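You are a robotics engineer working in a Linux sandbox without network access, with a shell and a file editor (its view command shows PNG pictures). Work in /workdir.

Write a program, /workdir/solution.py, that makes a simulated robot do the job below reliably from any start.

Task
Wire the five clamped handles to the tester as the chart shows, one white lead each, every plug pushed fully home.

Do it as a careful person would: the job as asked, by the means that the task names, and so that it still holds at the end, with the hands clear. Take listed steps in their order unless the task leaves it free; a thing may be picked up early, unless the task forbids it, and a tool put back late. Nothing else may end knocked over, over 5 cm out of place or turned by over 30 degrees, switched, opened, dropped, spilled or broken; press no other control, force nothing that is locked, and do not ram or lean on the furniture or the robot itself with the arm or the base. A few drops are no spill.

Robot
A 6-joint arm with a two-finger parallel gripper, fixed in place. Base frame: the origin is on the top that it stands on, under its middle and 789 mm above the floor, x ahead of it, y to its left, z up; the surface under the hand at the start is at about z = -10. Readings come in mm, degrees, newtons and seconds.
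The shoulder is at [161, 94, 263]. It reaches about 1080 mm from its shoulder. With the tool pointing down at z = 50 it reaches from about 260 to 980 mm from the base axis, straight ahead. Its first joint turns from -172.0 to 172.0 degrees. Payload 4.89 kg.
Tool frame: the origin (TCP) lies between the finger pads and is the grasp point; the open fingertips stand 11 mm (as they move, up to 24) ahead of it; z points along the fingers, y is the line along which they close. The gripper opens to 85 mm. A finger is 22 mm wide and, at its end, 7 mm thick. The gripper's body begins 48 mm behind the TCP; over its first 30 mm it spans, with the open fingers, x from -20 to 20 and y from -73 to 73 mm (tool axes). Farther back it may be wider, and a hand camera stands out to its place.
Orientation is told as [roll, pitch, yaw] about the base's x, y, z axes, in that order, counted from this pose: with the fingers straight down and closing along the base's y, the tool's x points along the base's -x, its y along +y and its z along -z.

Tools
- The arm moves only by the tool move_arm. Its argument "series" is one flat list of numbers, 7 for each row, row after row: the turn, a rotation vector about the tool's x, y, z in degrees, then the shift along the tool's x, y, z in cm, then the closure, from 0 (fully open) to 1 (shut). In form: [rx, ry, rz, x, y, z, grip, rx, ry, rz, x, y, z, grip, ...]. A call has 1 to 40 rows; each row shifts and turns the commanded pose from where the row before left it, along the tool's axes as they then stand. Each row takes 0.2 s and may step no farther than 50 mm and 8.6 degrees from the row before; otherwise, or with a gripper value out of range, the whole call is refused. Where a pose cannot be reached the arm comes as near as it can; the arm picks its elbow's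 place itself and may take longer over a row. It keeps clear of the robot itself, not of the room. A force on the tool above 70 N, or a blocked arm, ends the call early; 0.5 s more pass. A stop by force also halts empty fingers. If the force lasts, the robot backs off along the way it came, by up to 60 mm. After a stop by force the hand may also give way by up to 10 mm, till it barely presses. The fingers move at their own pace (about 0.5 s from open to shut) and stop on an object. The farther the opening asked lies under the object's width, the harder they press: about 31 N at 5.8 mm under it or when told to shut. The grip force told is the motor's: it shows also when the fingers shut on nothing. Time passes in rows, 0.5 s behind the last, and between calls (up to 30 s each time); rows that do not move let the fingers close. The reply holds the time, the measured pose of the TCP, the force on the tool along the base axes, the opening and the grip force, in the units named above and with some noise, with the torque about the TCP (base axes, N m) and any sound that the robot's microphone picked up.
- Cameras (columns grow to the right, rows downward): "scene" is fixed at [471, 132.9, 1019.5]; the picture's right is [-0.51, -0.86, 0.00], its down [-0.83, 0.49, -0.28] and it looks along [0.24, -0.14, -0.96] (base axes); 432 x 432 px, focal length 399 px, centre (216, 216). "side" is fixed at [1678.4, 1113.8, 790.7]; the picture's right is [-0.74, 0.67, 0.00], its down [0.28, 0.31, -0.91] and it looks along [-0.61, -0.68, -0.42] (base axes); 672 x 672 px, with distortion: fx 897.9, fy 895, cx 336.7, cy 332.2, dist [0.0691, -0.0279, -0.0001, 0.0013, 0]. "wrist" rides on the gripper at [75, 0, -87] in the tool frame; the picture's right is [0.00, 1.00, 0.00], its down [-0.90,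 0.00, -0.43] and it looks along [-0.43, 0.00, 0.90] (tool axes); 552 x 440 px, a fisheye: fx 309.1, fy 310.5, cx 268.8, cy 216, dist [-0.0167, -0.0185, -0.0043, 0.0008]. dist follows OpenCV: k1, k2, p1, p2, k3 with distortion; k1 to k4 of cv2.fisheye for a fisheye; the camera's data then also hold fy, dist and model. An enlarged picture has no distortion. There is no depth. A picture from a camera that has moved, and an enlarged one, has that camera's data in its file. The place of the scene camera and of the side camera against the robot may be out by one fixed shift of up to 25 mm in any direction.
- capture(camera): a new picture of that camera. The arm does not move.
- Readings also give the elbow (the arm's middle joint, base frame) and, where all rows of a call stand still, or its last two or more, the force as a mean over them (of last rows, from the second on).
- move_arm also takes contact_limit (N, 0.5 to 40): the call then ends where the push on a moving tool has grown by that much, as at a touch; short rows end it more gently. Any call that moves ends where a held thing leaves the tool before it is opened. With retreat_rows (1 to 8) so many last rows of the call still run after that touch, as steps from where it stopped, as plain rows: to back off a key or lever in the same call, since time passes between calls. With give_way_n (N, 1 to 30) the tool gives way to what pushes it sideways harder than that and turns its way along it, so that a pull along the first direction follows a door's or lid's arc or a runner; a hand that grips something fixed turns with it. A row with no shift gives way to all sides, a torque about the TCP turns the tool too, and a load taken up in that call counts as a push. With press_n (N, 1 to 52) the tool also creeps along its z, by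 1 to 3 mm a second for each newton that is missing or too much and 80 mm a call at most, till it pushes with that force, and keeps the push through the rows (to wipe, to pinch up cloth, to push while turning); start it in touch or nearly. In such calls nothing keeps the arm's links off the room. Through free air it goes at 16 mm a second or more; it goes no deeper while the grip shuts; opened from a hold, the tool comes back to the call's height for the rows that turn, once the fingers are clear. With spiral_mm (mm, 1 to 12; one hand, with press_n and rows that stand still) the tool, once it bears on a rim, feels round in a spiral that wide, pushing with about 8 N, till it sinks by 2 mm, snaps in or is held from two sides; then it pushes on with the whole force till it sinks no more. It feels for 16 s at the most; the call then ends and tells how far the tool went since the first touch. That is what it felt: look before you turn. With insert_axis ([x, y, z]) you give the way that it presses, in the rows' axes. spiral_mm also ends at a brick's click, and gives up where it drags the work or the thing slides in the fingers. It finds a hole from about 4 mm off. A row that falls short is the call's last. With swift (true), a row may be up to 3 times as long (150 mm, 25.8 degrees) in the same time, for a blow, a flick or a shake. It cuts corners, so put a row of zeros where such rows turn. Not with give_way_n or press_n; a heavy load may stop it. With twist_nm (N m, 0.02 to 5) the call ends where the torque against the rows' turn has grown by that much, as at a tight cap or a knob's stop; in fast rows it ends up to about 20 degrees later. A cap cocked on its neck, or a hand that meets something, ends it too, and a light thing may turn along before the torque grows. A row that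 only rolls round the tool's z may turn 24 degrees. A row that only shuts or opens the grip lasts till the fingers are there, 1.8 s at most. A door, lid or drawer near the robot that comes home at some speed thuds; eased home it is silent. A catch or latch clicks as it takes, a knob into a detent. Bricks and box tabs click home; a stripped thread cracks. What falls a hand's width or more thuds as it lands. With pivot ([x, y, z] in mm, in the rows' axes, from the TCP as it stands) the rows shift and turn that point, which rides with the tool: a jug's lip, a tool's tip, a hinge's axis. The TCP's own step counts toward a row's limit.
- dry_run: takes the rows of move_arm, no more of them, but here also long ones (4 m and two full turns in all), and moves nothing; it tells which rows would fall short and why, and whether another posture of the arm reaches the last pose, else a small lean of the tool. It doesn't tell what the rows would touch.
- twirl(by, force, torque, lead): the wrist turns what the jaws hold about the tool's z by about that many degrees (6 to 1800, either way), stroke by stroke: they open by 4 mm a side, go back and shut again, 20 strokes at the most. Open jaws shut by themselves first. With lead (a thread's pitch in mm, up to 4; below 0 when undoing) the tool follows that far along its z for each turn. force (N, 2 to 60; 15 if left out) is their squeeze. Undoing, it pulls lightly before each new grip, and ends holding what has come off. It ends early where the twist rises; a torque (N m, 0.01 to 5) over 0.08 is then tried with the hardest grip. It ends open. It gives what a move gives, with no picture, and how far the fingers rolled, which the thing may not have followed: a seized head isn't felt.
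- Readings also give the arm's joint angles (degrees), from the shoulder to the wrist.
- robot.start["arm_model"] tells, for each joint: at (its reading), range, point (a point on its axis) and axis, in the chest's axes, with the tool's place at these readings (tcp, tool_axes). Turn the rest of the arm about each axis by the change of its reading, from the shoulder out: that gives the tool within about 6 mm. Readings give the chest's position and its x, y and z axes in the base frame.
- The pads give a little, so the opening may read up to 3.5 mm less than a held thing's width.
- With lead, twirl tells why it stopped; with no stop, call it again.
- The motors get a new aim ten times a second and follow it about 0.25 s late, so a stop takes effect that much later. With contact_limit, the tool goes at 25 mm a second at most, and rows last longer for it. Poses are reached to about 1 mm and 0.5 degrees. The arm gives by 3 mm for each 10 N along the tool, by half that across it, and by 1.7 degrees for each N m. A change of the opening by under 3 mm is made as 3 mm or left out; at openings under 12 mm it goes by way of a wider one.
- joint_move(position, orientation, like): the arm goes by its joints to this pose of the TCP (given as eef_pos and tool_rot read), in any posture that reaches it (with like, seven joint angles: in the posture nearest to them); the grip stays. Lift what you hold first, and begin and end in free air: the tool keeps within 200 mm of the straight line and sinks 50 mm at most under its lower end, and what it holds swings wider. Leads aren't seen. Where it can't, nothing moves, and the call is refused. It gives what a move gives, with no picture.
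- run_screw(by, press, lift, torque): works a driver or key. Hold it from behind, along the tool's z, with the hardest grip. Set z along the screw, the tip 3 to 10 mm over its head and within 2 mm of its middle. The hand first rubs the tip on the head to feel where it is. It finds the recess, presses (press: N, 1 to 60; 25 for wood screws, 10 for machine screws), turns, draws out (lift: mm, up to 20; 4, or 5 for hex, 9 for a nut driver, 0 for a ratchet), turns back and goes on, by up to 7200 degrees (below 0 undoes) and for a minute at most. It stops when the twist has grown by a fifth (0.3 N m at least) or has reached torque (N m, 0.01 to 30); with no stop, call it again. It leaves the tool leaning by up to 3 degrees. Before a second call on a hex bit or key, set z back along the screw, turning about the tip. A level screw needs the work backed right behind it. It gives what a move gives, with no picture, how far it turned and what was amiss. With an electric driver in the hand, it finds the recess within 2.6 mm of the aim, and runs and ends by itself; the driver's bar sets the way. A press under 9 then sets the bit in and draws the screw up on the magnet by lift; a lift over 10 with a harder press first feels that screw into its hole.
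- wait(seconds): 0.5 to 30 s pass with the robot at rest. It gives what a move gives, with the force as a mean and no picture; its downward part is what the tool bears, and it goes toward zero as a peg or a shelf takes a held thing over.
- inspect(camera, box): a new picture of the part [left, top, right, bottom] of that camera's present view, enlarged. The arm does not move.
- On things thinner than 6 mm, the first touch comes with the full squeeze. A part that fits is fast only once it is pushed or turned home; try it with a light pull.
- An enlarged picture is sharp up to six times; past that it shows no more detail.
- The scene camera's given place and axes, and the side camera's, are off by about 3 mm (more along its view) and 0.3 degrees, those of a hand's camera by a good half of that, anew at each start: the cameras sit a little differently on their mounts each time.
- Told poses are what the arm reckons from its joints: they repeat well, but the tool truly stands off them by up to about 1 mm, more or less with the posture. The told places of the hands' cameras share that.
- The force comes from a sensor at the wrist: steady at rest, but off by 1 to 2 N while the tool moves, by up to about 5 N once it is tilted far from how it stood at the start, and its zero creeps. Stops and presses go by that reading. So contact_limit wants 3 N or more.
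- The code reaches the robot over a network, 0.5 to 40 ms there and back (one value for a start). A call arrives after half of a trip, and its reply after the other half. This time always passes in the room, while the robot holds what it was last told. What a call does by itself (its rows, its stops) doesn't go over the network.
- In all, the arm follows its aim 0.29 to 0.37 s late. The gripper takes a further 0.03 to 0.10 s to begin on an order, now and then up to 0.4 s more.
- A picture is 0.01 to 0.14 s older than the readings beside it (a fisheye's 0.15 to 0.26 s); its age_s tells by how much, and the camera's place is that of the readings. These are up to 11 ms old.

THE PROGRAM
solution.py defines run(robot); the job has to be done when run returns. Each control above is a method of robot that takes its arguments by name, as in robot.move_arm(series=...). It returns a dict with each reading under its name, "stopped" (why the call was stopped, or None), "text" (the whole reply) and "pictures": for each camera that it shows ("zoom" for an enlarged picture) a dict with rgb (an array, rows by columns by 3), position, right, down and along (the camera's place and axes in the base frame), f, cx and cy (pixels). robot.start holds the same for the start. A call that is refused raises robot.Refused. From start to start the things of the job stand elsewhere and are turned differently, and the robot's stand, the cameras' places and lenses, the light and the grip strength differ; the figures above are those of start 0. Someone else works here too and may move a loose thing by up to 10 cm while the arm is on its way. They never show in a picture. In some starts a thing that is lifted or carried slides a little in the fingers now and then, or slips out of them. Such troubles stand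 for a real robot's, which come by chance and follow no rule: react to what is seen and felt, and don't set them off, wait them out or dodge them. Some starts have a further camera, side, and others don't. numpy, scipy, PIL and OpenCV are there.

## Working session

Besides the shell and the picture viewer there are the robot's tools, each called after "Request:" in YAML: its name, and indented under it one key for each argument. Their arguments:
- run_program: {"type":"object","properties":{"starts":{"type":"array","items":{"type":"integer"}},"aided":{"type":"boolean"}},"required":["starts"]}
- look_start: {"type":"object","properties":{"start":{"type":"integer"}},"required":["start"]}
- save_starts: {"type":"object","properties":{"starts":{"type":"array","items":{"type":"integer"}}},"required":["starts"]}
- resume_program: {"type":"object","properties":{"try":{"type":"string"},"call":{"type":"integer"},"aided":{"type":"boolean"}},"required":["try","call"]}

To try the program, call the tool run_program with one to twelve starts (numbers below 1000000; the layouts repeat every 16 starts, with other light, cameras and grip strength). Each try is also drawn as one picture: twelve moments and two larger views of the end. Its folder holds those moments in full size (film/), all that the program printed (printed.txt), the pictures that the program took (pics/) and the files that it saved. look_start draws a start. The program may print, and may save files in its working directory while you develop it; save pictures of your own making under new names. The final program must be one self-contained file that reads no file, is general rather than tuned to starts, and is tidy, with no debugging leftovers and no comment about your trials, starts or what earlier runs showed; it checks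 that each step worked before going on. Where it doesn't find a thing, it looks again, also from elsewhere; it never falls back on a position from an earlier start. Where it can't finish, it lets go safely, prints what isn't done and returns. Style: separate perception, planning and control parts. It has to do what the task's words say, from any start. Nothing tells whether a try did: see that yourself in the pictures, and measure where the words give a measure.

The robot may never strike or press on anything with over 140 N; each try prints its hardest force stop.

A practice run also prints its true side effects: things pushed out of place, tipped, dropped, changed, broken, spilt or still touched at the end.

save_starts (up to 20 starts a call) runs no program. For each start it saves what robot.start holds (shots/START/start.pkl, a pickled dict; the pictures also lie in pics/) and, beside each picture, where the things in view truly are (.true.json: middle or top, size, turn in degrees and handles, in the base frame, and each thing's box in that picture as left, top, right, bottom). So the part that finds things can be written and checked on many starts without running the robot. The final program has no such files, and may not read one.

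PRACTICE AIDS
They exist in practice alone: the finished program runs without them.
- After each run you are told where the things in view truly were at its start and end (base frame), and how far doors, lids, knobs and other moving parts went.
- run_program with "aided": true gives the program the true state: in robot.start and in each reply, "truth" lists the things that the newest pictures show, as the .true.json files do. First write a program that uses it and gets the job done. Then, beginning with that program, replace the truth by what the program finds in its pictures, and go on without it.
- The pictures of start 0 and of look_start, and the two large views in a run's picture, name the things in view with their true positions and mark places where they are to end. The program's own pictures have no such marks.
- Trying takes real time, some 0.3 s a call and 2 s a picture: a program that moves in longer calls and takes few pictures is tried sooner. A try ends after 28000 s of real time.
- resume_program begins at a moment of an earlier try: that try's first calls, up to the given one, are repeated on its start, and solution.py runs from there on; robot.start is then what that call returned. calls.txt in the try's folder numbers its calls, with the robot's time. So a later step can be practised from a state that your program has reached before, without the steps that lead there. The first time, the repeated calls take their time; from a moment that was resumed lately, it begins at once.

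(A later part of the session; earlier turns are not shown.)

View /workdir/v/a.png

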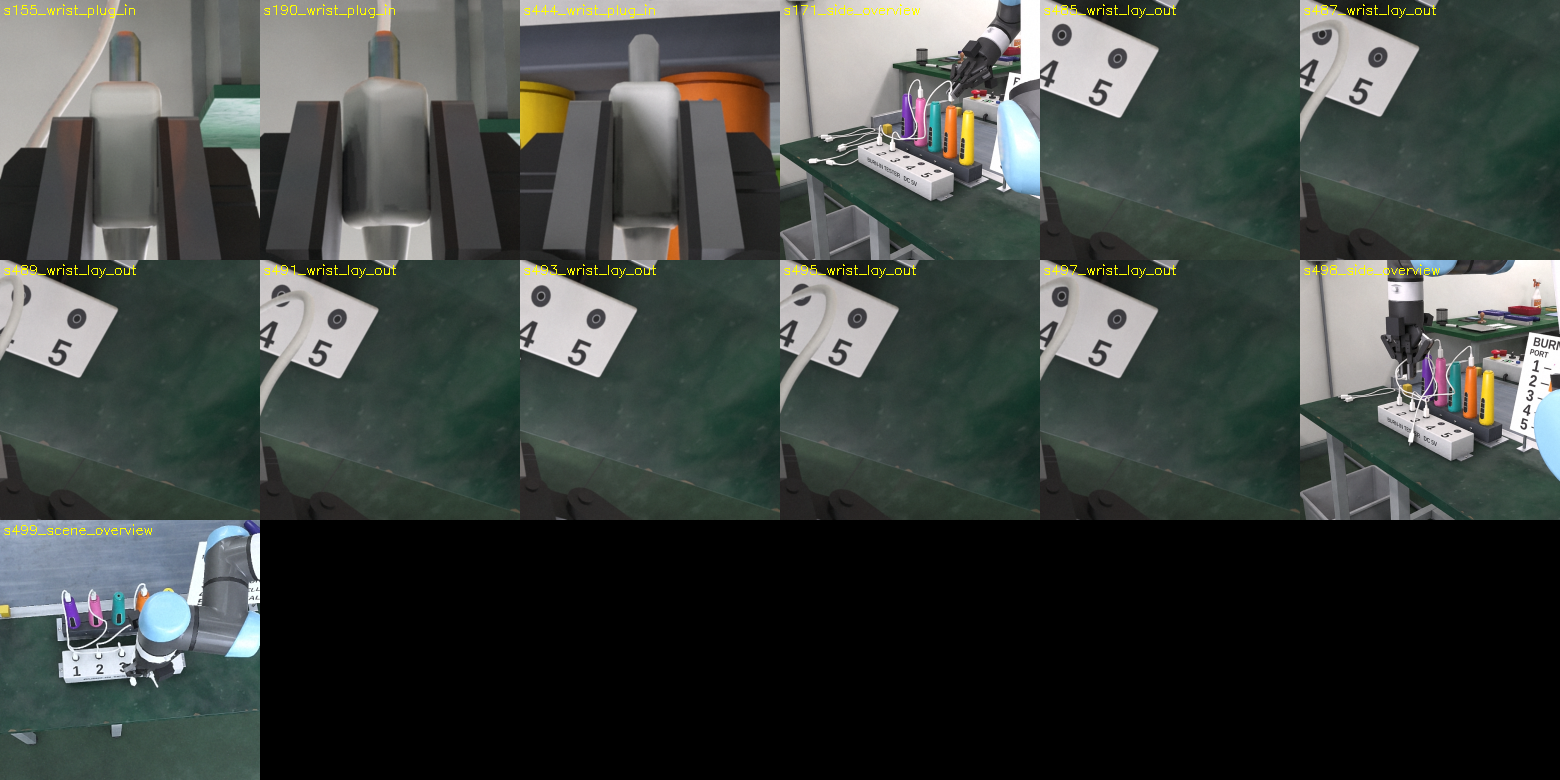

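```bash
cd /workdir && wc -l dev/p*.py && cat dev/p5b_grasp.py
```

```text
  122 dev/p0_head.py
  153 dev/p1_view.py
  114 dev/p2_rig.py
  214 dev/p3_top.py
   91 dev/p4_kin.py
  148 dev/p5_plan.py
  273 dev/p5b_grasp.py
  183 dev/p6_ctl.py
  378 dev/p7_job.py
 1676 total
# ---- grasps and routes ---------------------------------------------------------------

OPENING = 26.0
WIDE_OPENING = 44.0     # a plug that turns as it is let go cannot wedge in this
SLANT = 45.0            # a plug is plugged in with the fingers at this angle to its pin
LANE = 110.0            # leads are laid out along this line in front of the tester
HOVER = 12.0            # a pin is brought this close over its socket before it is aimed
HANGING = 430.0         # held this high, a lead hangs free
# Where across the lane, and under which headings, a lead's first and second plug are put down.
HEAD_BERTHS = [(LANE + out, angle) for angle in (-55, -75, -40) for out in (-8, 2, 12)]
TAIL_BERTHS = [(LANE + out, angle) for angle in (-140, -120, -160) for out in (7, 15, -3)]
NEAR_HALF = ((-480, -115), (25, 180))
FAR_HALF = ((-25, -150), (434, 180))


def spread(bench, area, count=9):
    """A grid of points over an area of the top."""
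    xs, ys = np.linspace(*area, count).T
    return bench.world([(x, y, PLUG_WIDTH / 2) for x in xs for y in ys])


def open_ground(bench, area):
    """Points of an area where leads can lie."""
    points = spread(bench, area, 12)
    x, y, _ = bench.local(points).T
    return points[(np.abs(x) > 175) | (y > 60)]


def fingers_at(pitch, lean=0.0, opening=OPENING):
    """The tool's pose, in the frame of a lying plug, with the fingers round its body and their
    lowest corner on the top. They point ahead by pitch and sideways by lean."""
    axes = turn([1, 0, 0], lean) @ turn([0, 1, 0], -pitch) @ np.diag([1.0, -1.0, -1.0])
    corners = np.array([(x, y * (opening / 2 + 7), FINGER_TIP) for x in (-11, 11) for y in (-1, 1)])
    grip = np.array([-11 * np.clip(pitch / SLANT, -1, 1), 0.0, FINGER_TIP])
    tool = pose_with(grip, [-6.5 * pitch / SLANT, 0.0, 0.0], axes)
    return tool.shifted(-UP * (tool.world(corners)[:, 2].min() + PLUG_WIDTH / 2))


@dataclass
class Sighting:
    """A plug with the map that shows it, and the other plugs on that map."""
    top: TopMap
    plug: Plug
    others: list

    @classmethod
    def all_on(cls, top):
        plugs = top.plugs()
        return [cls(top, plug, [other for other in plugs if other is not plug]) for plug in plugs]

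    def recalling(self, earlier):
        """This sighting with those plugs of an earlier one added that are now out of sight."""
        hidden = [old for old in earlier.others
                  if all(norm(old.p - plug.p) > 9 for plug in [self.plug] + self.others)]
        return Sighting(self.top, self.plug, self.others + hidden)

    def in_the_way(self, hold, opening, width):
        """Whether another plug, and whether anything at all, lies where the fingers pass as they
        close on a thing that runs along the hold's x."""
        ys = np.linspace(width / 2 + 3, opening / 2 + 7.5, 6)
        points = hold.world([(x, side * y, 0) for x in range(-12, 13, 2) for y in ys
                             for side in (-1, 1)])
        bodies = [np.all(np.abs(plug.local(points)[:, :2]) < (BODY_END + 1.5, 6.5), axis=1).any()
                  for plug in self.others]
        return any(bodies), (self.top.whiteness(points) > 0.6).sum() > 1


@dataclass
class Grasp:
    """A way to take a lead off the top."""
    tool: Pose
    thing: Pose                 # the plug, or the piece of cord
    width: float
    opening: float
    cost: float
    clearance: float = 0.0      # how far above the top the fingers shut
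    slanted: bool = False       # whether the plug can be plugged in with it


def roomiest(space, grasps):
    """The cheapest of the grasps for which the arm has room, or None."""
    if not grasps:
        return None
    fixed, cords = space.room([grasp.tool for grasp in grasps], OPENING)
    above = space.room([grasp.tool.shifted(30 * UP) for grasp in grasps], OPENING)[0]
    for grasp, spare, cord_room in zip(grasps, np.minimum(fixed, above), cords):
        grasp.cost += np.inf if spare < 1 else max(0, 6 - spare) / 2 + max(0, 25 - cord_room) / 10
    best = min(grasps, key=lambda grasp: grasp.cost)
    return best if best.cost < np.inf else None


def slanted_grasps(sighting):
    """Grasps of a plug's body from behind, which leave its front free."""
    plug, grasps = sighting.plug, []
    for opening in (OPENING, 20):
        if any(sighting.in_the_way(plug.shifted(-6 * plug.R[:, 0]), opening, PLUG_WIDTH)):
            continue
        for pitch, lean in itertools.product(range(-10, 56, 5), (0, 7, -7)):
            miss = abs(pitch - plug.tilt - SLANT)
            if miss < 17:
                tool = plug.carrying(fingers_at(pitch, lean, opening))
                front = plug.resting().local(tool.world([11, 0, FINGER_TIP]))[0]
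                grasps.append(Grasp(
                    tool.shifted((8 - front) * plug.R[:, 0]), plug.resting(), PLUG_WIDTH, opening,
                    miss / 10 + abs(lean) / 4 + (OPENING - opening) / 6, slanted=True))
    return grasps


def grasps_from_above(hold, thing, width, opening, cost, clearance=0.0):
    return [Grasp(Pose(hold.p, hold.R @ turn(UP, flip)).carrying(fingers_at(pitch, lean, opening)),
                  thing, width, opening, cost + (lean / 9) ** 2 + (pitch / 25) ** 2 + flip / 90
                  + abs(lean) * max(opening - 20, 0) / 84, clearance * (abs(lean) < 14))
            for flip in (0, 180) for pitch in (0, 15, -15, 30, -30, 45)
            for lean in (0, 7, -7, 14, -14, 21, -21) if abs(lean) < 2 * width - 2]


def body_grasps(sighting):
    """Grasps of a plug's body for moving it; over a cord beside it the fingers stay higher."""
    plug, grasps = sighting.plug, []
    for along, (opening, cost) in itertools.product((0, -8, 8), ((OPENING, 0), (20, 0.5), (17, 3))):
        hold = plug.shifted(plug.R[:, 0] * along)
        blocked, cluttered = sighting.in_the_way(hold, opening, PLUG_WIDTH)
        if not blocked:
            grasps += grasps_from_above(hold, plug.resting(), PLUG_WIDTH, opening,
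                                        cost + abs(along) / 7 + 2 * cluttered,
                                        CORD_WIDTH * cluttered)
    return grasps


def thin_grasps(sighting):
    """Grasps of a plug's pin, or of its cord close behind it."""
    plug, cord, grasps = sighting.plug, sighting.plug.cord, []
    holds = [(plug.shifted(plug.R[:, 0] * (BODY_END + 13.5)), plug, PIN_WIDTH, 6)]
    for i in range(3, min(len(cord) - 2, 60), 3):
        piece = Pose(cord[i], axes_from(UP, cord[i - 2] - cord[i + 2]))
        holds.append((piece, piece, CORD_WIDTH, 5 + i / 4))
    for (hold, thing, width, cost), opening in itertools.product(holds, (18, 13)):
        if not any(sighting.in_the_way(hold, opening, width)):
            grasps += grasps_from_above(hold, thing, width, opening, cost + (18 - opening) / 5)
    return grasps


def best_grasp(space, sighting):
    """The best grasp for which there is room, or None."""
    grasps = (roomiest(space, kind(sighting)) for kind in (slanted_grasps, body_grasps, thin_grasps))
    return next(filter(None, grasps), None)


def next_lead(space, sightings, tried):
    """The sighting to fetch next, or None. Leads in the lane come first, then those nearer to
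    the robot; the plug should be easy to grasp, and not at a place that was tried in vain."""
    best, least = None, np.inf
    for sighting in sightings:
        grasp, plug = best_grasp(space, sighting), sighting.plug
        if grasp:
            ends = space.bench.local([end.p for end in (plug, plug.partner) if end])
            in_lane = np.abs(ends[:, 0]).min() < 150
            cost = ((-700 if in_lane else space.bench.local(plug.cord)[:, 0].mean()) / 8
                    + grasp.cost + 2 * (not grasp.slanted) + norm(ends[0, :2] - [0, LANE]) / 100
                    + 6 * sum(norm(plug.p - place) < 15 for place in tried) ** 2)
            if cost < least:
                best, least = sighting, cost
    return best


class Routes:
    """Plans where a held plug goes. Stations are (x, y, z, heading, dip) of the plug in bench
    coordinates; at a dip of 90 the pin points down and the hand is on the heading's side."""

    def __init__(self, space, held):
        self.space, self.bench, self.held = space, space.bench, held
        self.droop = 90 - angle_between(held.R[:, 0], UP)       # the dip under an upright hand

    def tool(self, x, y, z, angle, dip=0.0):
        plug = Pose(np.array([x, y, z], float), turn(UP, angle) @ turn([0, 1, 0], dip))
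        return self.bench.carrying(plug).carrying(self.held.inverse())

    def best(self, start, options, step=30.0):
        """The rows of the roomiest of several lists of tool poses, the earlier preferred."""
        best, most = None, -np.inf
        for rank, stations in enumerate(options):
            if self.space.room(stations, PLUG_WIDTH)[0].min() < 0:
                continue
            rows = self.space.sweep([start] + stations, step)
            fixed, cords = self.space.room(rows, PLUG_WIDTH)
            merit = (np.minimum(fixed, 20).mean() + min(fixed.min(), 8)
                     + np.minimum(cords, 30).mean() / 2 - rank / 4)
            if fixed.min() >= 0 and merit > most:
                best, most = rows, merit
        return best

    def aloft(self, start):
        """Draws a lead out and up until it hangs over the lane."""
        x = np.clip(self.bench.local(start.p)[0], -240, 210)
        outward = np.cross(level(start.p), UP)
        upright = axes_from(-UP, start.R[:, 0])
        return self.best(start, [
            [Pose(self.bench.world([x, LANE + 5, 150]), upright),
             Pose(self.bench.world([x, LANE - 15, HANGING + 20]), turn(outward, lean) @ upright)]
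            for lean in (0, 15, 30, 45)])

    def lay_tail(self, start, x, y, side):
        """Sets the tail of a hanging lead down at this place and draws it along the lane, with
        the pin towards the front edge (side 1) or the tester (side -1). The plug is turned that
        way while the lead still hangs, so that the cord is not twisted."""
        sag = 0.9 * max(self.droop, -25)

        def stations(angle):
            u, v, _ = [x, y, 0] + 55 * heading(angle)
            end = LANE + 3 + 22 * side
            return [self.tool(*station, self.droop) for station in (
                (u, v, HANGING, angle), (u, v, 350 - sag, angle),
                (x + 130, (v + end) / 2, 295 - sag, angle), (x + 230, end, 190 - sag / 2, 70 * side))]

        return self.best(start, [stations(side * angle) for angle in (40, 55, 70)])

    def to_lane(self, start, x, berths):
        """Takes a plug over a place in the lane where there is room to set it down, as level as
        can be."""
        for dip, ahead in itertools.product((0, self.droop / 2, self.droop), (0, 25, 50, -25)):
            rows = self.best(start, [[self.tool(x + ahead, y, z, angle, dip) for z in (30, 20, 7)]
                                     for y, angle in berths])
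            if rows:
                return rows[:-1]
        return None

    def to_port(self, start, port):
        """Comes to the port along the row, so that the cord trails clear of it."""
        x, y, z = self.bench.local(port) + (PIN_END + HOVER) * UP
        return self.best(start, [
            [self.tool(x - 45, 70, 190, angle, self.droop), self.tool(x - 45, 5, 140, angle, 80),
             self.tool(x - 30, y, z + 5, angle, 90), self.tool(x, y, z, angle, 90)]
            for angle in (80, 90, 70, 100)])

    def to_handle(self, start, port, handle):
        """Up in front of the wired leads, over them, and to the handle from behind."""
        x, y, z = self.bench.local(handle) + (PIN_END + HOVER) * UP
        origin = self.bench.local(port)[0]
        options = []
        for angle, height in itertools.product((-90, -80, -100, -70, -60), (290, 320)):
            back_x, back_y, _ = [x, y, 0] + 20 * heading(angle)
            options.append([self.tool(origin - 60, 80, 200, -100),
                            self.tool((origin + x) / 2, -10, 330, angle, 45),
                            self.tool(back_x, back_y, height, angle, 90),
                            self.tool(back_x, back_y, z + 5, angle, 90),
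                            self.tool(x, y, z, angle, 90)])
        return self.best(start, options)


def way_out(tool, held):
    """Rows that take the open fingers off a seated plug and out from under its cord."""
    outward = unit(level(tool.carrying(held).R[:, 2]))
    return [tool.shifted(by * outward + 0.5 * by * UP) for by in (8, 20, 40, 65)]


def other_leads(plug, plugs):
    """The plugs that do not belong to this one's lead, as far as that can be told."""
    others = [other for other in plugs if other not in (plug, plug.partner)]
    ends = [other for other in others if not other.partner and other.cord_length()
            + norm(other.cord[-1] - plug.cord[-1]) + plug.cord_length() < 440]
    return [other for other in others if plug.partner or ends != [other]]


def lane_places(bench, port, plugs):
    """Where along the lane the tail and the head of a port's lead go, clear of other leads."""
    clutter = np.vstack([np.zeros((0, 3))] + [[plug.p, *plug.cord] for plug in plugs])
    x, y, _ = bench.local(clutter).T
    x = x[(y > 55) & (np.abs(x) > 165)]
    low, high = max(x[x < 0], default=-400.0), min(x[x >= 0], default=250.0)
    head = min(max(bench.local(port)[0] + 70, low + 350), high - 50, 150)
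    return float(np.clip(max(head - 290, low + 70), -340, -100)), float(max(head, -60))
```

```bash
cd /workdir && cat dev/p7_job.py
```

```text
class Surveyor:
    """Finds the tester, the handles and the chart."""

    SOCKET_VIEWS = [((-20, -50, 480), (100, -50, 0), 0), ((0, -200, 480), (0, 40, 0), 90),
                    ((130, -50, 450), (-40, -20, 0), 135), ((0, 130, 420), (0, 0, 60), 90),
                    ((-120, 60, 450), (20, 0, 40), 65), ((-100, -170, 480), (40, 30, 0), 65),
                    ((100, 80, 430), (-20, 0, 40), 115), ((0, -50, 500), (0, 20, 0), 90)]
    CHART_VIEWS = [(-250, 140, 350), (-180, 170, 340), (-220, 100, 420)]

    def __init__(self, robot, arm, camera):
        self.robot, self.arm, self.camera = robot, arm, camera
        self.kinematics = Kinematics(robot.start)

    def survey(self):
        """Returns the workspace, the ports from 1 to 5, and the handles that go with them."""
        found = self.measure_sockets(Workspace(self.kinematics, Bench.under(self.find_ports())))
        self.camera.correction = found.correction
        space = Workspace(self.kinematics, Bench.under(found.ports))
        order = pair_by_colour(self.read_chart(space), found.colours)
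        return space, found.ports, found.handles[order]

    def find_ports(self):
        """Finds the ports roughly with the scene camera, swinging the arm out of its way."""
        self.arm.shift(UP * (400 - self.arm.aim.p[2]))
        raised, view = self.arm.aim, View(self.robot.start["pictures"]["scene"])
        for swing in (None, 0, 30, -25):
            if swing is not None:
                goal = Pose(np.zeros(3), turn(UP, swing)).carrying(raised)
                self.arm.travel(self.arm.line(goal), still=2)
                view = View(self.robot.capture(camera="scene")["pictures"]["scene"])
            row = port_row(view)
            if row is not None:
                return view.at_height(row, PORT_HEIGHT - 5)
        raise Setback("the tester was not found")

    def measure_sockets(self, space):
        bench, spots = space.bench, []
        rig = bench.world(list(itertools.product((-175, 175), (-135, 50), (50, 150))))
        for count, (eye, target, down) in enumerate(self.SOCKET_VIEWS, 1):
            self.arm.go(space, looking(*bench.world([eye, target]), bench.R @ heading(down)))
            spots += round_spots(self.camera.view_of(rig))
            found = count >= 4 and survey_sockets(spots, bench)
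            if found:
                return found
        raise Setback("the sockets were not found")

    def read_chart(self, space):
        bench, chart = space.bench, space.bench.chart()
        corners = chart.world([(x, 0, z) for x in (-140, 140) for z in (0, 260)])
        for eye in self.CHART_VIEWS:
            pose = looking(bench.world(eye), chart.world([0, 0, 40]), bench.R[:, 1])
            if space.room([pose], self.arm.gap)[0][0] > 5:
                self.arm.go(space, pose)
                colours = chart_colours(self.camera.view_of(corners), bench)
                if colours is not None:
                    return colours
        raise Setback("the chart could not be read")


class Hand:
    """Picks plugs up, puts them down, plugs them in and pulls them out."""

    def __init__(self, arm, camera, space):
        self.arm, self.camera, self.space = arm, camera, space
        self.held = None            # the pose, in the tool, of what it last picked up
        self.slanted = False        # whether that can be plugged in as it is held

    def routes(self):
        return Routes(self.space, self.held)

    def pick(self, sighting):
        """Hovers over a lead until a close look agrees with the planned grasp, and takes it."""
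        self.arm.opening = OPENING
        for look in range(4):
            grasp = best_grasp(self.space, sighting)
            if grasp is None:
                raise Setback("there is no room to grasp the lead")
            if look and norm(self.arm.aim.turn_to(grasp.tool)) < 25:
                break
            self.arm.go(self.space, grasp.tool.shifted(30 * UP))
            sighting = self.camera.sight_near(self.space, sighting.plug.p, 20).recalling(sighting)
        self.close_on(grasp)
        self.arm.shift(24 * UP, step=15)

    def close_on(self, grasp):
        """Feels for the top with the open fingers and shuts them just above it."""
        arm = self.arm
        arm.opening = grasp.opening
        arm.travel(self.space.sweep([arm.aim, grasp.tool.shifted(18 * UP)], 20), still=2)
        arm.travel(arm.line(grasp.tool.shifted(15 * UP)))
        for _ in range(2):
            arm.feel(grasp.tool.p - 6 * UP - arm.aim.p)
            height = (arm.pose.p - grasp.tool.p)[2]
            if height < 3:
                break
        if height > 7:
            raise Setback("the fingers came down on something")
        arm.follow(arm.line(grasp.tool.shifted(UP * (max(height, grasp.clearance or height) + 1))))
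        arm.shut_on(grasp.width)
        held, flat = arm.pose.inverse().carrying(grasp.thing), np.array([1.0, 0.0, 1.0])
        self.held = Pose(held.p * flat, axes_from(held.R[:, 2] * flat, held.R[:, 0] * flat))
        self.slanted = grasp.slanted

    def put_down(self, x, berths):
        """Sets what it holds down in the lane and lets go; returns that place."""
        arm = self.arm
        arm.carry(self.routes().to_lane(arm.aim, x, berths))
        arm.feel(-18 * UP)
        place = arm.pose.world(self.held.p)
        arm.follow([arm.pose.shifted(UP)])
        arm.set_jaws(WIDE_OPENING)
        arm.shift(70 * UP, step=25, still=2)
        return place

    def regrip(self, x, berths):
        """Puts the plug down in the lane and takes it anew until it is in the slanted grasp."""
        for attempt in range(4):
            if not self.slanted:
                place = self.put_down(x - 15 * attempt, np.roll(berths, -3 * attempt, axis=0))
                self.pick(self.camera.sight_near(self.space, place, 55))
        if not self.slanted:
            raise Setback("the plug does not stay as it is laid")

    def let_go(self):
        """Takes what it holds back to the top, and lifts the fingers clear."""
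        arm, bench = self.arm, self.space.bench
        if arm.opening == 0 and arm.gap > 1.5:
            arm.follow(arm.way_back())
            x, _, height = bench.local(arm.pose.p)
            if height > 70:
                with contextlib.suppress(Setback):
                    arm.go(self.space, Pose(bench.world([min(x + 50, 140), LANE, 65]),
                                            axes_from(-UP, arm.aim.R[:, 0])))
                    arm.feel(-38 * UP)
            arm.set_jaws(WIDE_OPENING)
        else:
            arm.set_jaws(OPENING)
        arm.follow(arm.line(arm.aim.shifted(15 * UP - 25 * arm.aim.R[:, 2]), 15))

    def plug_in(self, socket):
        """Plugs in the held plug, which hovers over the socket, and backs away from it. Returns
        the tool's pose round the seated plug and the plug's pose in the tool."""
        arm, seated = self.arm, self.arm.seated
        plug = arm.pose.carrying(self.held)
        ahead, plainness = plug_advance(self.camera.close_up(plug), plug)
        if plainness > 0.45:
            if not -3.5 < ahead < 8:
                raise Setback("the plug has slid in the fingers")
            self.held = self.held.shifted(ahead * self.held.R[:, 0])
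        rest, upright = self.find_socket(socket, seated)
        self.push_home(socket, rest, upright, seated)
        if arm.seated <= seated:
            self.pull_out(rest)
            raise Setback("the plug did not snap home")
        seat = arm.pose, self.held
        arm.set_jaws(OPENING)
        arm.follow(way_out(*seat))
        return seat

    def pin_from(self, socket):
        """The way from the socket's mouth to the tip of the held plug's pin."""
        return self.arm.pose.carrying(self.held).world([PIN_END, 0, 0]) - socket

    def find_socket(self, socket, seated):
        """Feels the pin's tip into the socket. Returns the force's reading in free air and the
        tool's axes that hold the pin upright."""
        arm = self.arm
        outward = unit(level(arm.pose.carrying(self.held).R[:, 2]))
        for miss in (0, -5, 5):
            over = Pose(socket + miss * outward + (PIN_END + 5) * UP, axes_from(outward, -UP))
            arm.settle(over.carrying(self.held.inverse()))
            hover, rest = arm.aim, arm.force
            if arm.feel(-13 * UP):
                touch = max(self.pin_from(socket)[2], -0.5)
                arm.probe(self.held.R[:, 0], rest)
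                tip = self.pin_from(socket)
                sunk = -12 < tip[2] < touch - 1.7 and norm(level(tip)) < 7.5 + abs(miss) / 2
                if sunk or arm.seated > seated:
                    return rest, hover.R
            arm.shift(UP * (hover.p - arm.aim.p)[2], step=5)
        raise Setback("the pin did not find the socket")

    def push_home(self, socket, rest, upright, seated):
        """Pushes the plug in, rocking it where it jams, until it snaps; then a little harder."""
        arm, pivot = self.arm, self.held.world([PIN_END - 3, 0, 0])
        side = 1 if arm.pose.carrying(self.held).local(socket)[2] > 0 else -1

        def push(force, rock):
            axes = upright @ turn(self.held.R[:, 1], side * rock) @ arm.pose.R.T @ arm.aim.R
            return arm.bear(pose_with(pivot, arm.aim.world(pivot), axes), -UP, rest, force)

        def slid():
            return self.pin_from(socket)[2] < -14

        load, rock, steps = 0, 0, list(PUSHES)
        while steps and arm.seated <= seated and not slid():
            force, rock = steps.pop(0)
            load = push(force, rock)
        for sway in (0, 2, -2, 0):
            if not slid():
                push(np.clip(load + 10, 24, HARDEST_PUSH), rock + sway)
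        arm.relax()

    def pull_out(self, rest):
        arm, height = self.arm, self.arm.pose.p[2]
        for _ in range(20):
            if arm.bear(arm.aim, UP, rest, HARDEST_PUSH) < 8 and arm.pose.p[2] > height + 9:
                break
        arm.relax()
        arm.shift(HOVER * UP, step=6)

    def unplug(self, tool, held):
        """Takes a seated plug as it was let go, and pulls it out."""
        arm, seated = self.arm, self.arm.seated
        rows = way_out(tool, held)
        arm.go(self.space, rows[-1])
        arm.travel(rows[::-1] + [tool], still=2, contact_limit=HARDEST_TUG)
        rest = arm.force
        arm.shut_on(PLUG_WIDTH)
        self.held, self.slanted = held, True
        self.pull_out(rest)
        arm.trail = [arm.aim]
        if arm.seated == seated:
            arm.set_jaws(OPENING)
            raise Setback("the plug did not come out")


class Job:
    """Wires one lead after the other, and starts a step anew where it did not work."""

    ATTEMPTS = 12

    def __init__(self, arm, camera, space):
        self.arm, self.camera, self.space, self.bench = arm, camera, space, space.bench
        self.hand = Hand(arm, camera, space)
        self.left_lying = []        # the plugs of the other loose leads
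        self.tail = None            # where the present lead's tail was laid
        self.tried = []             # where leads were picked at

    def look_over(self, area, used):
        """The sightings in an area of the top, from a place unlike those used so far."""
        self.arm.opening = OPENING
        points = open_ground(self.bench, area)
        used += self.space.viewpoints(points, 400, OPENING, self.arm.aim, used)[:1]
        self.arm.go(self.space, used[-1])
        return Sighting.all_on(self.camera.map_of(self.space, area))

    def look_for_leads(self, count):
        """Looks over the whole top, and again from elsewhere while it finds too few plugs."""
        used, sightings = [], []
        for area in (FAR_HALF, NEAR_HALF, NEAR_HALF, FAR_HALF):
            sightings += [new for new in self.look_over(area, used)
                          if all(norm(new.plug.p - old.plug.p) > 9 for old in sightings)]
            if len(sightings) >= 2 * count:
                break
        return sightings

    def is_new(self, plug):
        """Whether a plug is none of those that were left lying."""
        return plug.partner is None and all(norm(plug.p - old.p) > 12 for old in self.left_lying)

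    def find_free_end(self, port):
        """The sighting of the plug whose cord runs to this port, or None."""
        def rest_of_way(plug):
            return norm(level(plug.cord[-1] - port))

        used, x = [], self.bench.local(port)[0]
        for left, right in ((-380, 100), (-380, 100), (-120, 320)):
            ends = [s for s in self.look_over(((x + left, -115), (x + right, 180)), used)
                    if self.is_new(s.plug) and s.plug.cord_length() + rest_of_way(s.plug) < 440]
            if ends:
                return min(ends, key=lambda s: rest_of_way(s.plug) + norm(s.plug.p - self.tail) / 2)
        return None

    def pick_loose_lead(self, count):
        """Takes one of the loose leads by an end; returns whether all of it was in sight."""
        sightings = self.look_for_leads(count)
        sighting = next_lead(self.space, sightings, self.tried)
        if sighting is None:
            raise Setback("no loose lead within reach was found")
        plug = sighting.plug
        self.tried.append(plug.p)
        self.left_lying = other_leads(plug, [s.plug for s in sightings]) if count > 1 else []
        self.hand.pick(sighting)
        return plug.partner is not None

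    def lay_out(self, x, side, free=True):
        """Lifts the held lead, with care unless it is known to be free, and lays its tail in the
        lane, again and again until it is seen there."""
        arm, routes = self.arm, self.hand.routes()
        arm.carry(routes.aloft(arm.aim), **({} if free else {"contact_limit": HARDEST_TUG}))
        aim = line = LANE - 10 + 10 * side
        area = ((x - 90, 0), (x + 160, 180))
        for _ in range(7):
            arm.carry(routes.lay_tail(arm.aim, x, aim, side), still=3)
            arm.trail = [arm.aim]
            top = self.camera.map_of(self.space, area)
            tails = [plug.p for plug in top.plugs() if self.is_new(plug)]
            if tails:
                self.tail = min(tails, key=lambda tail: norm(self.bench.local(tail) - [x, aim, 0]))
                miss = self.bench.local(self.tail)[1] - line
                if -30 < miss < 40:
                    return
            else:
                brink = self.bench.world(np.linspace((x - 80, 158, 6), (x + 150, 158, 6), 200))
                miss = 30 if top.whiteness(brink).max() > 0.7 else -20
            aim = np.clip(aim - miss, 55, 155)
        raise Setback("the lead's tail would not lie in the lane")

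    def connect_port(self, port, free):
        """Lays the held lead along the lane and plugs its head into the port."""
        arm, hand = self.arm, self.hand
        tail, head = lane_places(self.bench, port, self.left_lying)
        if not hand.slanted:
            self.lay_out(tail, -1, free)
            hand.regrip(head, HEAD_BERTHS)
            free = True
        self.lay_out(max(tail, self.bench.local(port)[0] - 210), 1, free)
        arm.carry(hand.routes().to_port(arm.aim, port), still=2)
        return hand.plug_in(port)

    def connect_handle(self, sighting, port, handle):
        arm, hand = self.arm, self.hand
        hand.pick(sighting)
        hand.regrip(self.bench.local(port)[0] - 170, TAIL_BERTHS)
        arm.carry(hand.routes().to_handle(arm.aim, port, handle), still=2,
                  contact_limit=HARDEST_TUG)
        hand.plug_in(handle)
        self.space.add_lead(port, handle)

    def wire(self, port, handle, count):
        """Wires one of so many loose leads. If its free end is lost or out of reach once the
        other is in the port, the lead is unplugged and laid out anew."""
        seat, tries_left = None, 0
        for _ in range(self.ATTEMPTS):
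            try:
                if not tries_left:
                    if seat:
                        self.hand.unplug(*seat)
                    free, seat = not seat and self.pick_loose_lead(count), None
                    seat = self.connect_port(port, free)
                    if not self.camera.shows_home(port, seat[0].carrying(seat[1])):
                        raise Setback("something lies under the plug")
                    tries_left = 4
                sighting = self.find_free_end(port)
                if not sighting or not best_grasp(self.space, sighting):
                    tries_left = 0
                else:
                    tries_left -= 1
                    return self.connect_handle(sighting, port, handle)
            except Setback as setback:
                print(f"Trying again: {setback}.")
                self.hand.let_go()
        raise Setback("a lead could not be wired in spite of several attempts")

    def withdraw(self):
        """Parks the hand high over the front of the bench."""
        with contextlib.suppress(Setback):
            self.arm.go(self.space, Pose(self.bench.world([-150, 110, 400]),
                                         axes_from(-UP, -self.bench.R[:, 1])))


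def run(robot):
    arm = Arm(robot)
    camera = HandCamera(robot, arm)
    job, unwired = None, [1, 2, 3, 4, 5]
    try:
        space, ports, handles = Surveyor(robot, arm, camera).survey()
        job = Job(arm, camera, space)
        for port, handle in zip(ports, handles):
            job.wire(port, handle, len(unwired))
            print(f"Port {unwired.pop(0)} is wired.")
    except Setback as setback:
        print(f"Not done: ports {unwired} are not wired, because {setback}.")
    if job:
        job.withdraw()
    if not unwired and arm.seated < 10:
        print("Not done: a plug was heard to come out again.")
```

```bash
cd /workdir && cat dev/p0_head.py dev/p6_ctl.py
```

```text
"""Wire five clamped handles to the burn-in tester as the chart shows.

Lengths are in mm and angles in degrees; places are in the robot's base frame unless
they are called bench coordinates (see Bench).
"""
import contextlib
import itertools
from dataclasses import dataclass

import cv2
import numpy as np
from scipy import ndimage
from scipy.optimize import least_squares, linear_sum_assignment
from scipy.spatial.transform import Rotation

# ======================================================================================
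# Geometry
# ======================================================================================

UP = np.array([0.0, 0.0, 1.0])
TOOL_DOWN = np.diag([-1.0, 1.0, -1.0])


def unit(v):
    v = np.asarray(v, float)
    return v / np.maximum(np.linalg.norm(v, axis=-1, keepdims=True), 1e-12)


def norm(v):
    return np.linalg.norm(v, axis=-1)


def level(v):
    """The horizontal part of a vector."""
    return np.asarray(v, float) * [1.0, 1.0, 0.0]


def turn(axis, degrees):
    return Rotation.from_rotvec(unit(axis) * np.radians(degrees)).as_matrix()


def heading(degrees):
    """Level unit vectors, turned from x about z."""
    angle = np.radians(degrees)
    return np.stack([np.cos(angle), np.sin(angle), 0 * angle], axis=-1)


def angle_between(a, b):
    return float(np.degrees(np.arccos(np.clip(unit(a) @ unit(b), -1, 1))))


def axes_from(z, x):
    """Right-handed axes with this z, and with x as near to the given one as can be."""
    z = unit(z)
    x = unit(np.asarray(x, float) - z * np.dot(x, z))
    return np.column_stack([x, np.cross(z, x), z])


@dataclass(eq=False)
class Pose:
    """A place p with axes R (as columns)."""
    p: np.ndarray
    R: np.ndarray

    def world(self, points):
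        return np.asarray(points, float) @ self.R.T + self.p

    def local(self, points):
        return (np.asarray(points, float) - self.p) @ self.R

    def shifted(self, by):
        return Pose(self.p + by, self.R)

    def carrying(self, other):
        return Pose(self.world(other.p), self.R @ other.R)

    def inverse(self):
        return Pose(-self.p @ self.R, self.R.T)

    def turn_to(self, other):
        """The rotation vector (degrees, own axes) that leads to the other pose's axes."""
        return Rotation.from_matrix(self.R.T @ other.R).as_rotvec(degrees=True)


ORIGIN = Pose(np.zeros(3), np.eye(3))


@dataclass
class Box:
    """A box between two corners, given in a frame."""
    frame: Pose
    low: tuple
    high: tuple

    def distance(self, points):
        local = self.frame.local(points)
        over = np.maximum(self.low - local, local - self.high)
        return norm(np.maximum(over, 0)) + np.minimum(over.max(-1), 0)

    def hides(self, eye, points, margin=0.0):
        """Whether it cuts the lines of sight from the eye to the points."""
        start = self.frame.local(eye)
        sight = self.frame.local(points) - start + 1e-9
        cuts = (self.low - start - margin) / sight, (self.high - start + margin) / sight
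        enter, leave = np.minimum(*cuts).max(-1), np.maximum(*cuts).min(-1)
        return np.maximum(enter, 0) < np.minimum(leave, 1)


def pose_with(point, at, R):
    """The pose with axes R whose own point lies at a given place."""
    return Pose(np.asarray(at, float) - R @ point, R)


def between(a, b, step, degrees, pivot=(0.0, 0.0, 0.0)):
    """Even steps from pose a (left out) to pose b; the pivot goes in a straight line."""
    start, end, rotation = a.world(pivot), b.world(pivot), a.turn_to(b)
    count = max(1, int(np.ceil(max(norm(end - start) / step, norm(rotation) / degrees))))
    shares = np.arange(1, count + 1) / count
    turns = Rotation.from_rotvec(np.outer(shares, rotation), degrees=True).as_matrix()
    return [pose_with(pivot, start + s * (end - start), a.R @ t) for s, t in zip(shares, turns)]


# ======================================================================================
# Control
# ======================================================================================

FULL_OPENING = 85.0
HARDEST_PUSH = 50.0
HARDEST_TUG = 10.0      # a carried lead that holds back with this force is caught
# The steps of plugging in: the force, and the angle by which the plug is rocked.
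PUSHES = [(32, 0)] * 11 + [(force, rock) for force in (32, 41, HARDEST_PUSH)
                           for rock in (0, 0, 3, 6, 9, 5, 0, -3, -6, -9, -5, 0)]


class Setback(Exception):
    """A step did not work as planned."""


class Arm:
    """Moves the tool and keeps track of the commanded pose, from which all rows count."""

    def __init__(self, robot):
        self.robot = robot
        self.seated = 0                 # how many plugs are home, by their snaps and pops
        self.note(robot.start)
        self.aim = self.pose
        self.trail = [self.aim]         # the poses passed since the jaws last moved
        self.opening = min(self.gap, FULL_OPENING)
        self.width = PLUG_WIDTH         # of what the jaws last shut on

    def note(self, reply):
        tilt = Rotation.from_euler("xyz", reply["tool_rot"], degrees=True).as_matrix()
        self.pose = Pose(np.array(reply["eef_pos"], float), tilt @ TOOL_DOWN)
        self.force = np.array(reply["force"], float)
        self.gap = reply["finger_gap"]
        sounds = "".join(line for line in reply["text"].splitlines() if line.startswith("heard"))
        self.seated += sounds.count("snap") - sounds.count("pop")

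    def follow(self, poses, still=0, **options):
        """Goes through the poses, one row each; returns why it stopped, or None."""
        poses = list(poses)
        poses += [poses[-1] if poses else self.aim] * still
        closure = 1 - self.opening / FULL_OPENING
        for first in range(0, len(poses), 40):
            series, last = [], self.aim
            for pose in poses[first:first + 40]:
                series += [*last.turn_to(pose), *(last.local(pose.p) / 10), closure]
                last = pose
            reply = self.robot.move_arm(series=np.round(series, 5).tolist(), **options)
            self.note(reply)
            stopped = "out of reach" if "out of reach" in reply["text"] else reply["stopped"]
            passed = [self.aim] + poses[first:first + 40]
            if stopped:
                off = [norm(q.p - self.pose.p) + norm(q.turn_to(self.pose)) for q in passed]
                passed = passed[:np.argmin(off)] + [self.pose]
            self.trail += passed[:-1]
            self.aim = passed[-1]
            if stopped or "leant on" in reply["text"]:
                return stopped or "one of its links touched something"
        return None

    def travel(self, rows, still=0, **options):
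        """Follows planned rows through free air, where any stop is a setback."""
        if not rows:
            raise Setback("there is no clear way for the arm")
        stopped = self.follow(rows, still, **options)
        if stopped:
            raise Setback(f"the arm was stopped: {stopped}")
        if still >= 2:
            self.aim = self.pose

    def carry(self, rows, still=0, **options):
        self.travel(rows, still, **options)
        if not self.holds():
            raise Setback("the lead slipped in the fingers")

    def go(self, space, goal):
        self.travel(space.way(self.aim, goal, self.opening or self.gap), still=2)

    def line(self, goal, step=40.0):
        return between(self.aim, goal, step, 8.0)

    def shift(self, by, step=40.0, **options):
        self.travel(self.line(self.aim.shifted(by), step), **options)

    def settle(self, goal, tolerance=0.5):
        """Goes to a pose nearby and takes out what the joints' friction leaves over."""
        for _ in range(3):
            self.travel(self.line(goal, 15.0), still=2)
            if norm(self.pose.p - goal.p) < tolerance:
                return

    def feel(self, by, force=4.0):
        """Creeps on until it touches something; returns whether it did."""
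        return self.follow(self.line(self.aim.shifted(by), 1.5), contact_limit=force) is not None

    def give(self, force):
        """How far the arm yields to a force."""
        along = self.pose.R[:, 2]
        return 0.15 * (force + along * (along @ force))

    def probe(self, axis, rest):
        """Feels for a hole along an axis of the tool; rest is the force's reading in free air."""
        if not self.follow([], still=2, press_n=9, spiral_mm=6, insert_axis=axis.tolist()):
            self.aim = self.pose.shifted(-self.give(self.force - rest))

    def bear(self, aim, way, rest, limit):
        """Takes one step from this aim towards bearing along the way with the limit, and with no
        force sideways. Returns the load."""
        force = self.force - rest
        wanted = min(max(-force @ way, 6) + 11, limit)
        self.follow(between(self.aim, aim.shifted(self.give(force + wanted * way)), 2, 2), still=1)
        return (rest - self.force) @ way

    def relax(self):
        self.follow(self.line(self.pose, 5), still=1)

    def set_jaws(self, opening):
        self.opening = opening
        self.follow([], still=1)
        self.trail = [self.aim]

    def way_back(self):
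        """Rows that retrace the trail to just above where the jaws closed."""
        rows = [self.aim]
        start = next((i for i, q in enumerate(self.trail) if norm(q.p - self.trail[0].p) > 8), 0)
        for pose in reversed(self.trail[start:]):
            if norm(pose.p - rows[-1].p) + norm(pose.turn_to(rows[-1])) > 4:
                rows += between(rows[-1], pose, 45.0, 8.5)
        return rows

    def shut_on(self, width):
        opening, self.width = self.opening, width
        self.set_jaws(0)
        if not self.holds():
            self.set_jaws(opening)
            raise Setback("the fingers did not close on the lead alone")

    def holds(self):
        """Whether the jaws are shut on a thing of the right width, be it across its corners."""
        return self.opening == 0 and self.width - 3 < self.gap < 1.45 * self.width


class HandCamera:
    """Takes enlarged pictures with the camera on the hand."""

    def __init__(self, robot, arm):
        self.robot, self.arm = robot, arm
        self.lens = View(robot.start["pictures"]["wrist"])
        self.correction = ORIGIN

    def view_of(self, points):
        pixels = self.lens.pixels_of(self.arm.pose.carrying(CAMERA_MOUNT).local(points))
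        pixels = np.clip(pixels, 0, self.lens.size)
        half = np.clip(np.ptp(pixels, axis=0) / 2 + 4, 46, self.lens.size / 2)
        middle = np.clip((pixels.min(0) + pixels.max(0)) / 2, half, self.lens.size - half)
        box = [int(edge) for edge in (*(middle - half), *(middle + half))]
        return View(self.robot.inspect(camera="wrist", box=box)["pictures"]["zoom"], self.correction)

    def close_up(self, plug, ahead=26):
        return self.view_of(plug.world([(x, y, 0) for x in (-16, ahead) for y in (-12, 12)]))

    def shows_home(self, port, plug):
        return gap_over_port(self.close_up(plug), port, plug) < 1.3

    def map_of(self, space, area, cell=1.0):
        (left, back), (right, front) = area
        edges = np.linspace(left, right, int(np.ceil((right - left) / 260)) + 1)
        views = [self.view_of(spread(space.bench, ((a, back), (b, front))))
                 for a, b in zip(edges, edges[1:])]
        screens = (space.fixtures + space.bench.wired_places()
                   + hand_screens(self.arm.pose, self.arm.gap))
        return TopMap(views, space.bench, area, cell, screens)

    def sight_near(self, space, place, within):
        """Looks closely at the plug that should lie at a place."""
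        middle = space.bench.local(place)[:2]
        top = self.map_of(space, (middle - 45 - within, middle + 45 + within), 0.4)
        sighting = min(Sighting.all_on(top), key=lambda s: norm(s.plug.p - place), default=None)
        if sighting is None or norm(sighting.plug.p - place) > within:
            raise Setback("a plug does not lie where it was expected")
        sighting.plug.note_tilt(nose_up(self.close_up(sighting.plug), sighting.plug), top.eye)
        return sighting
```

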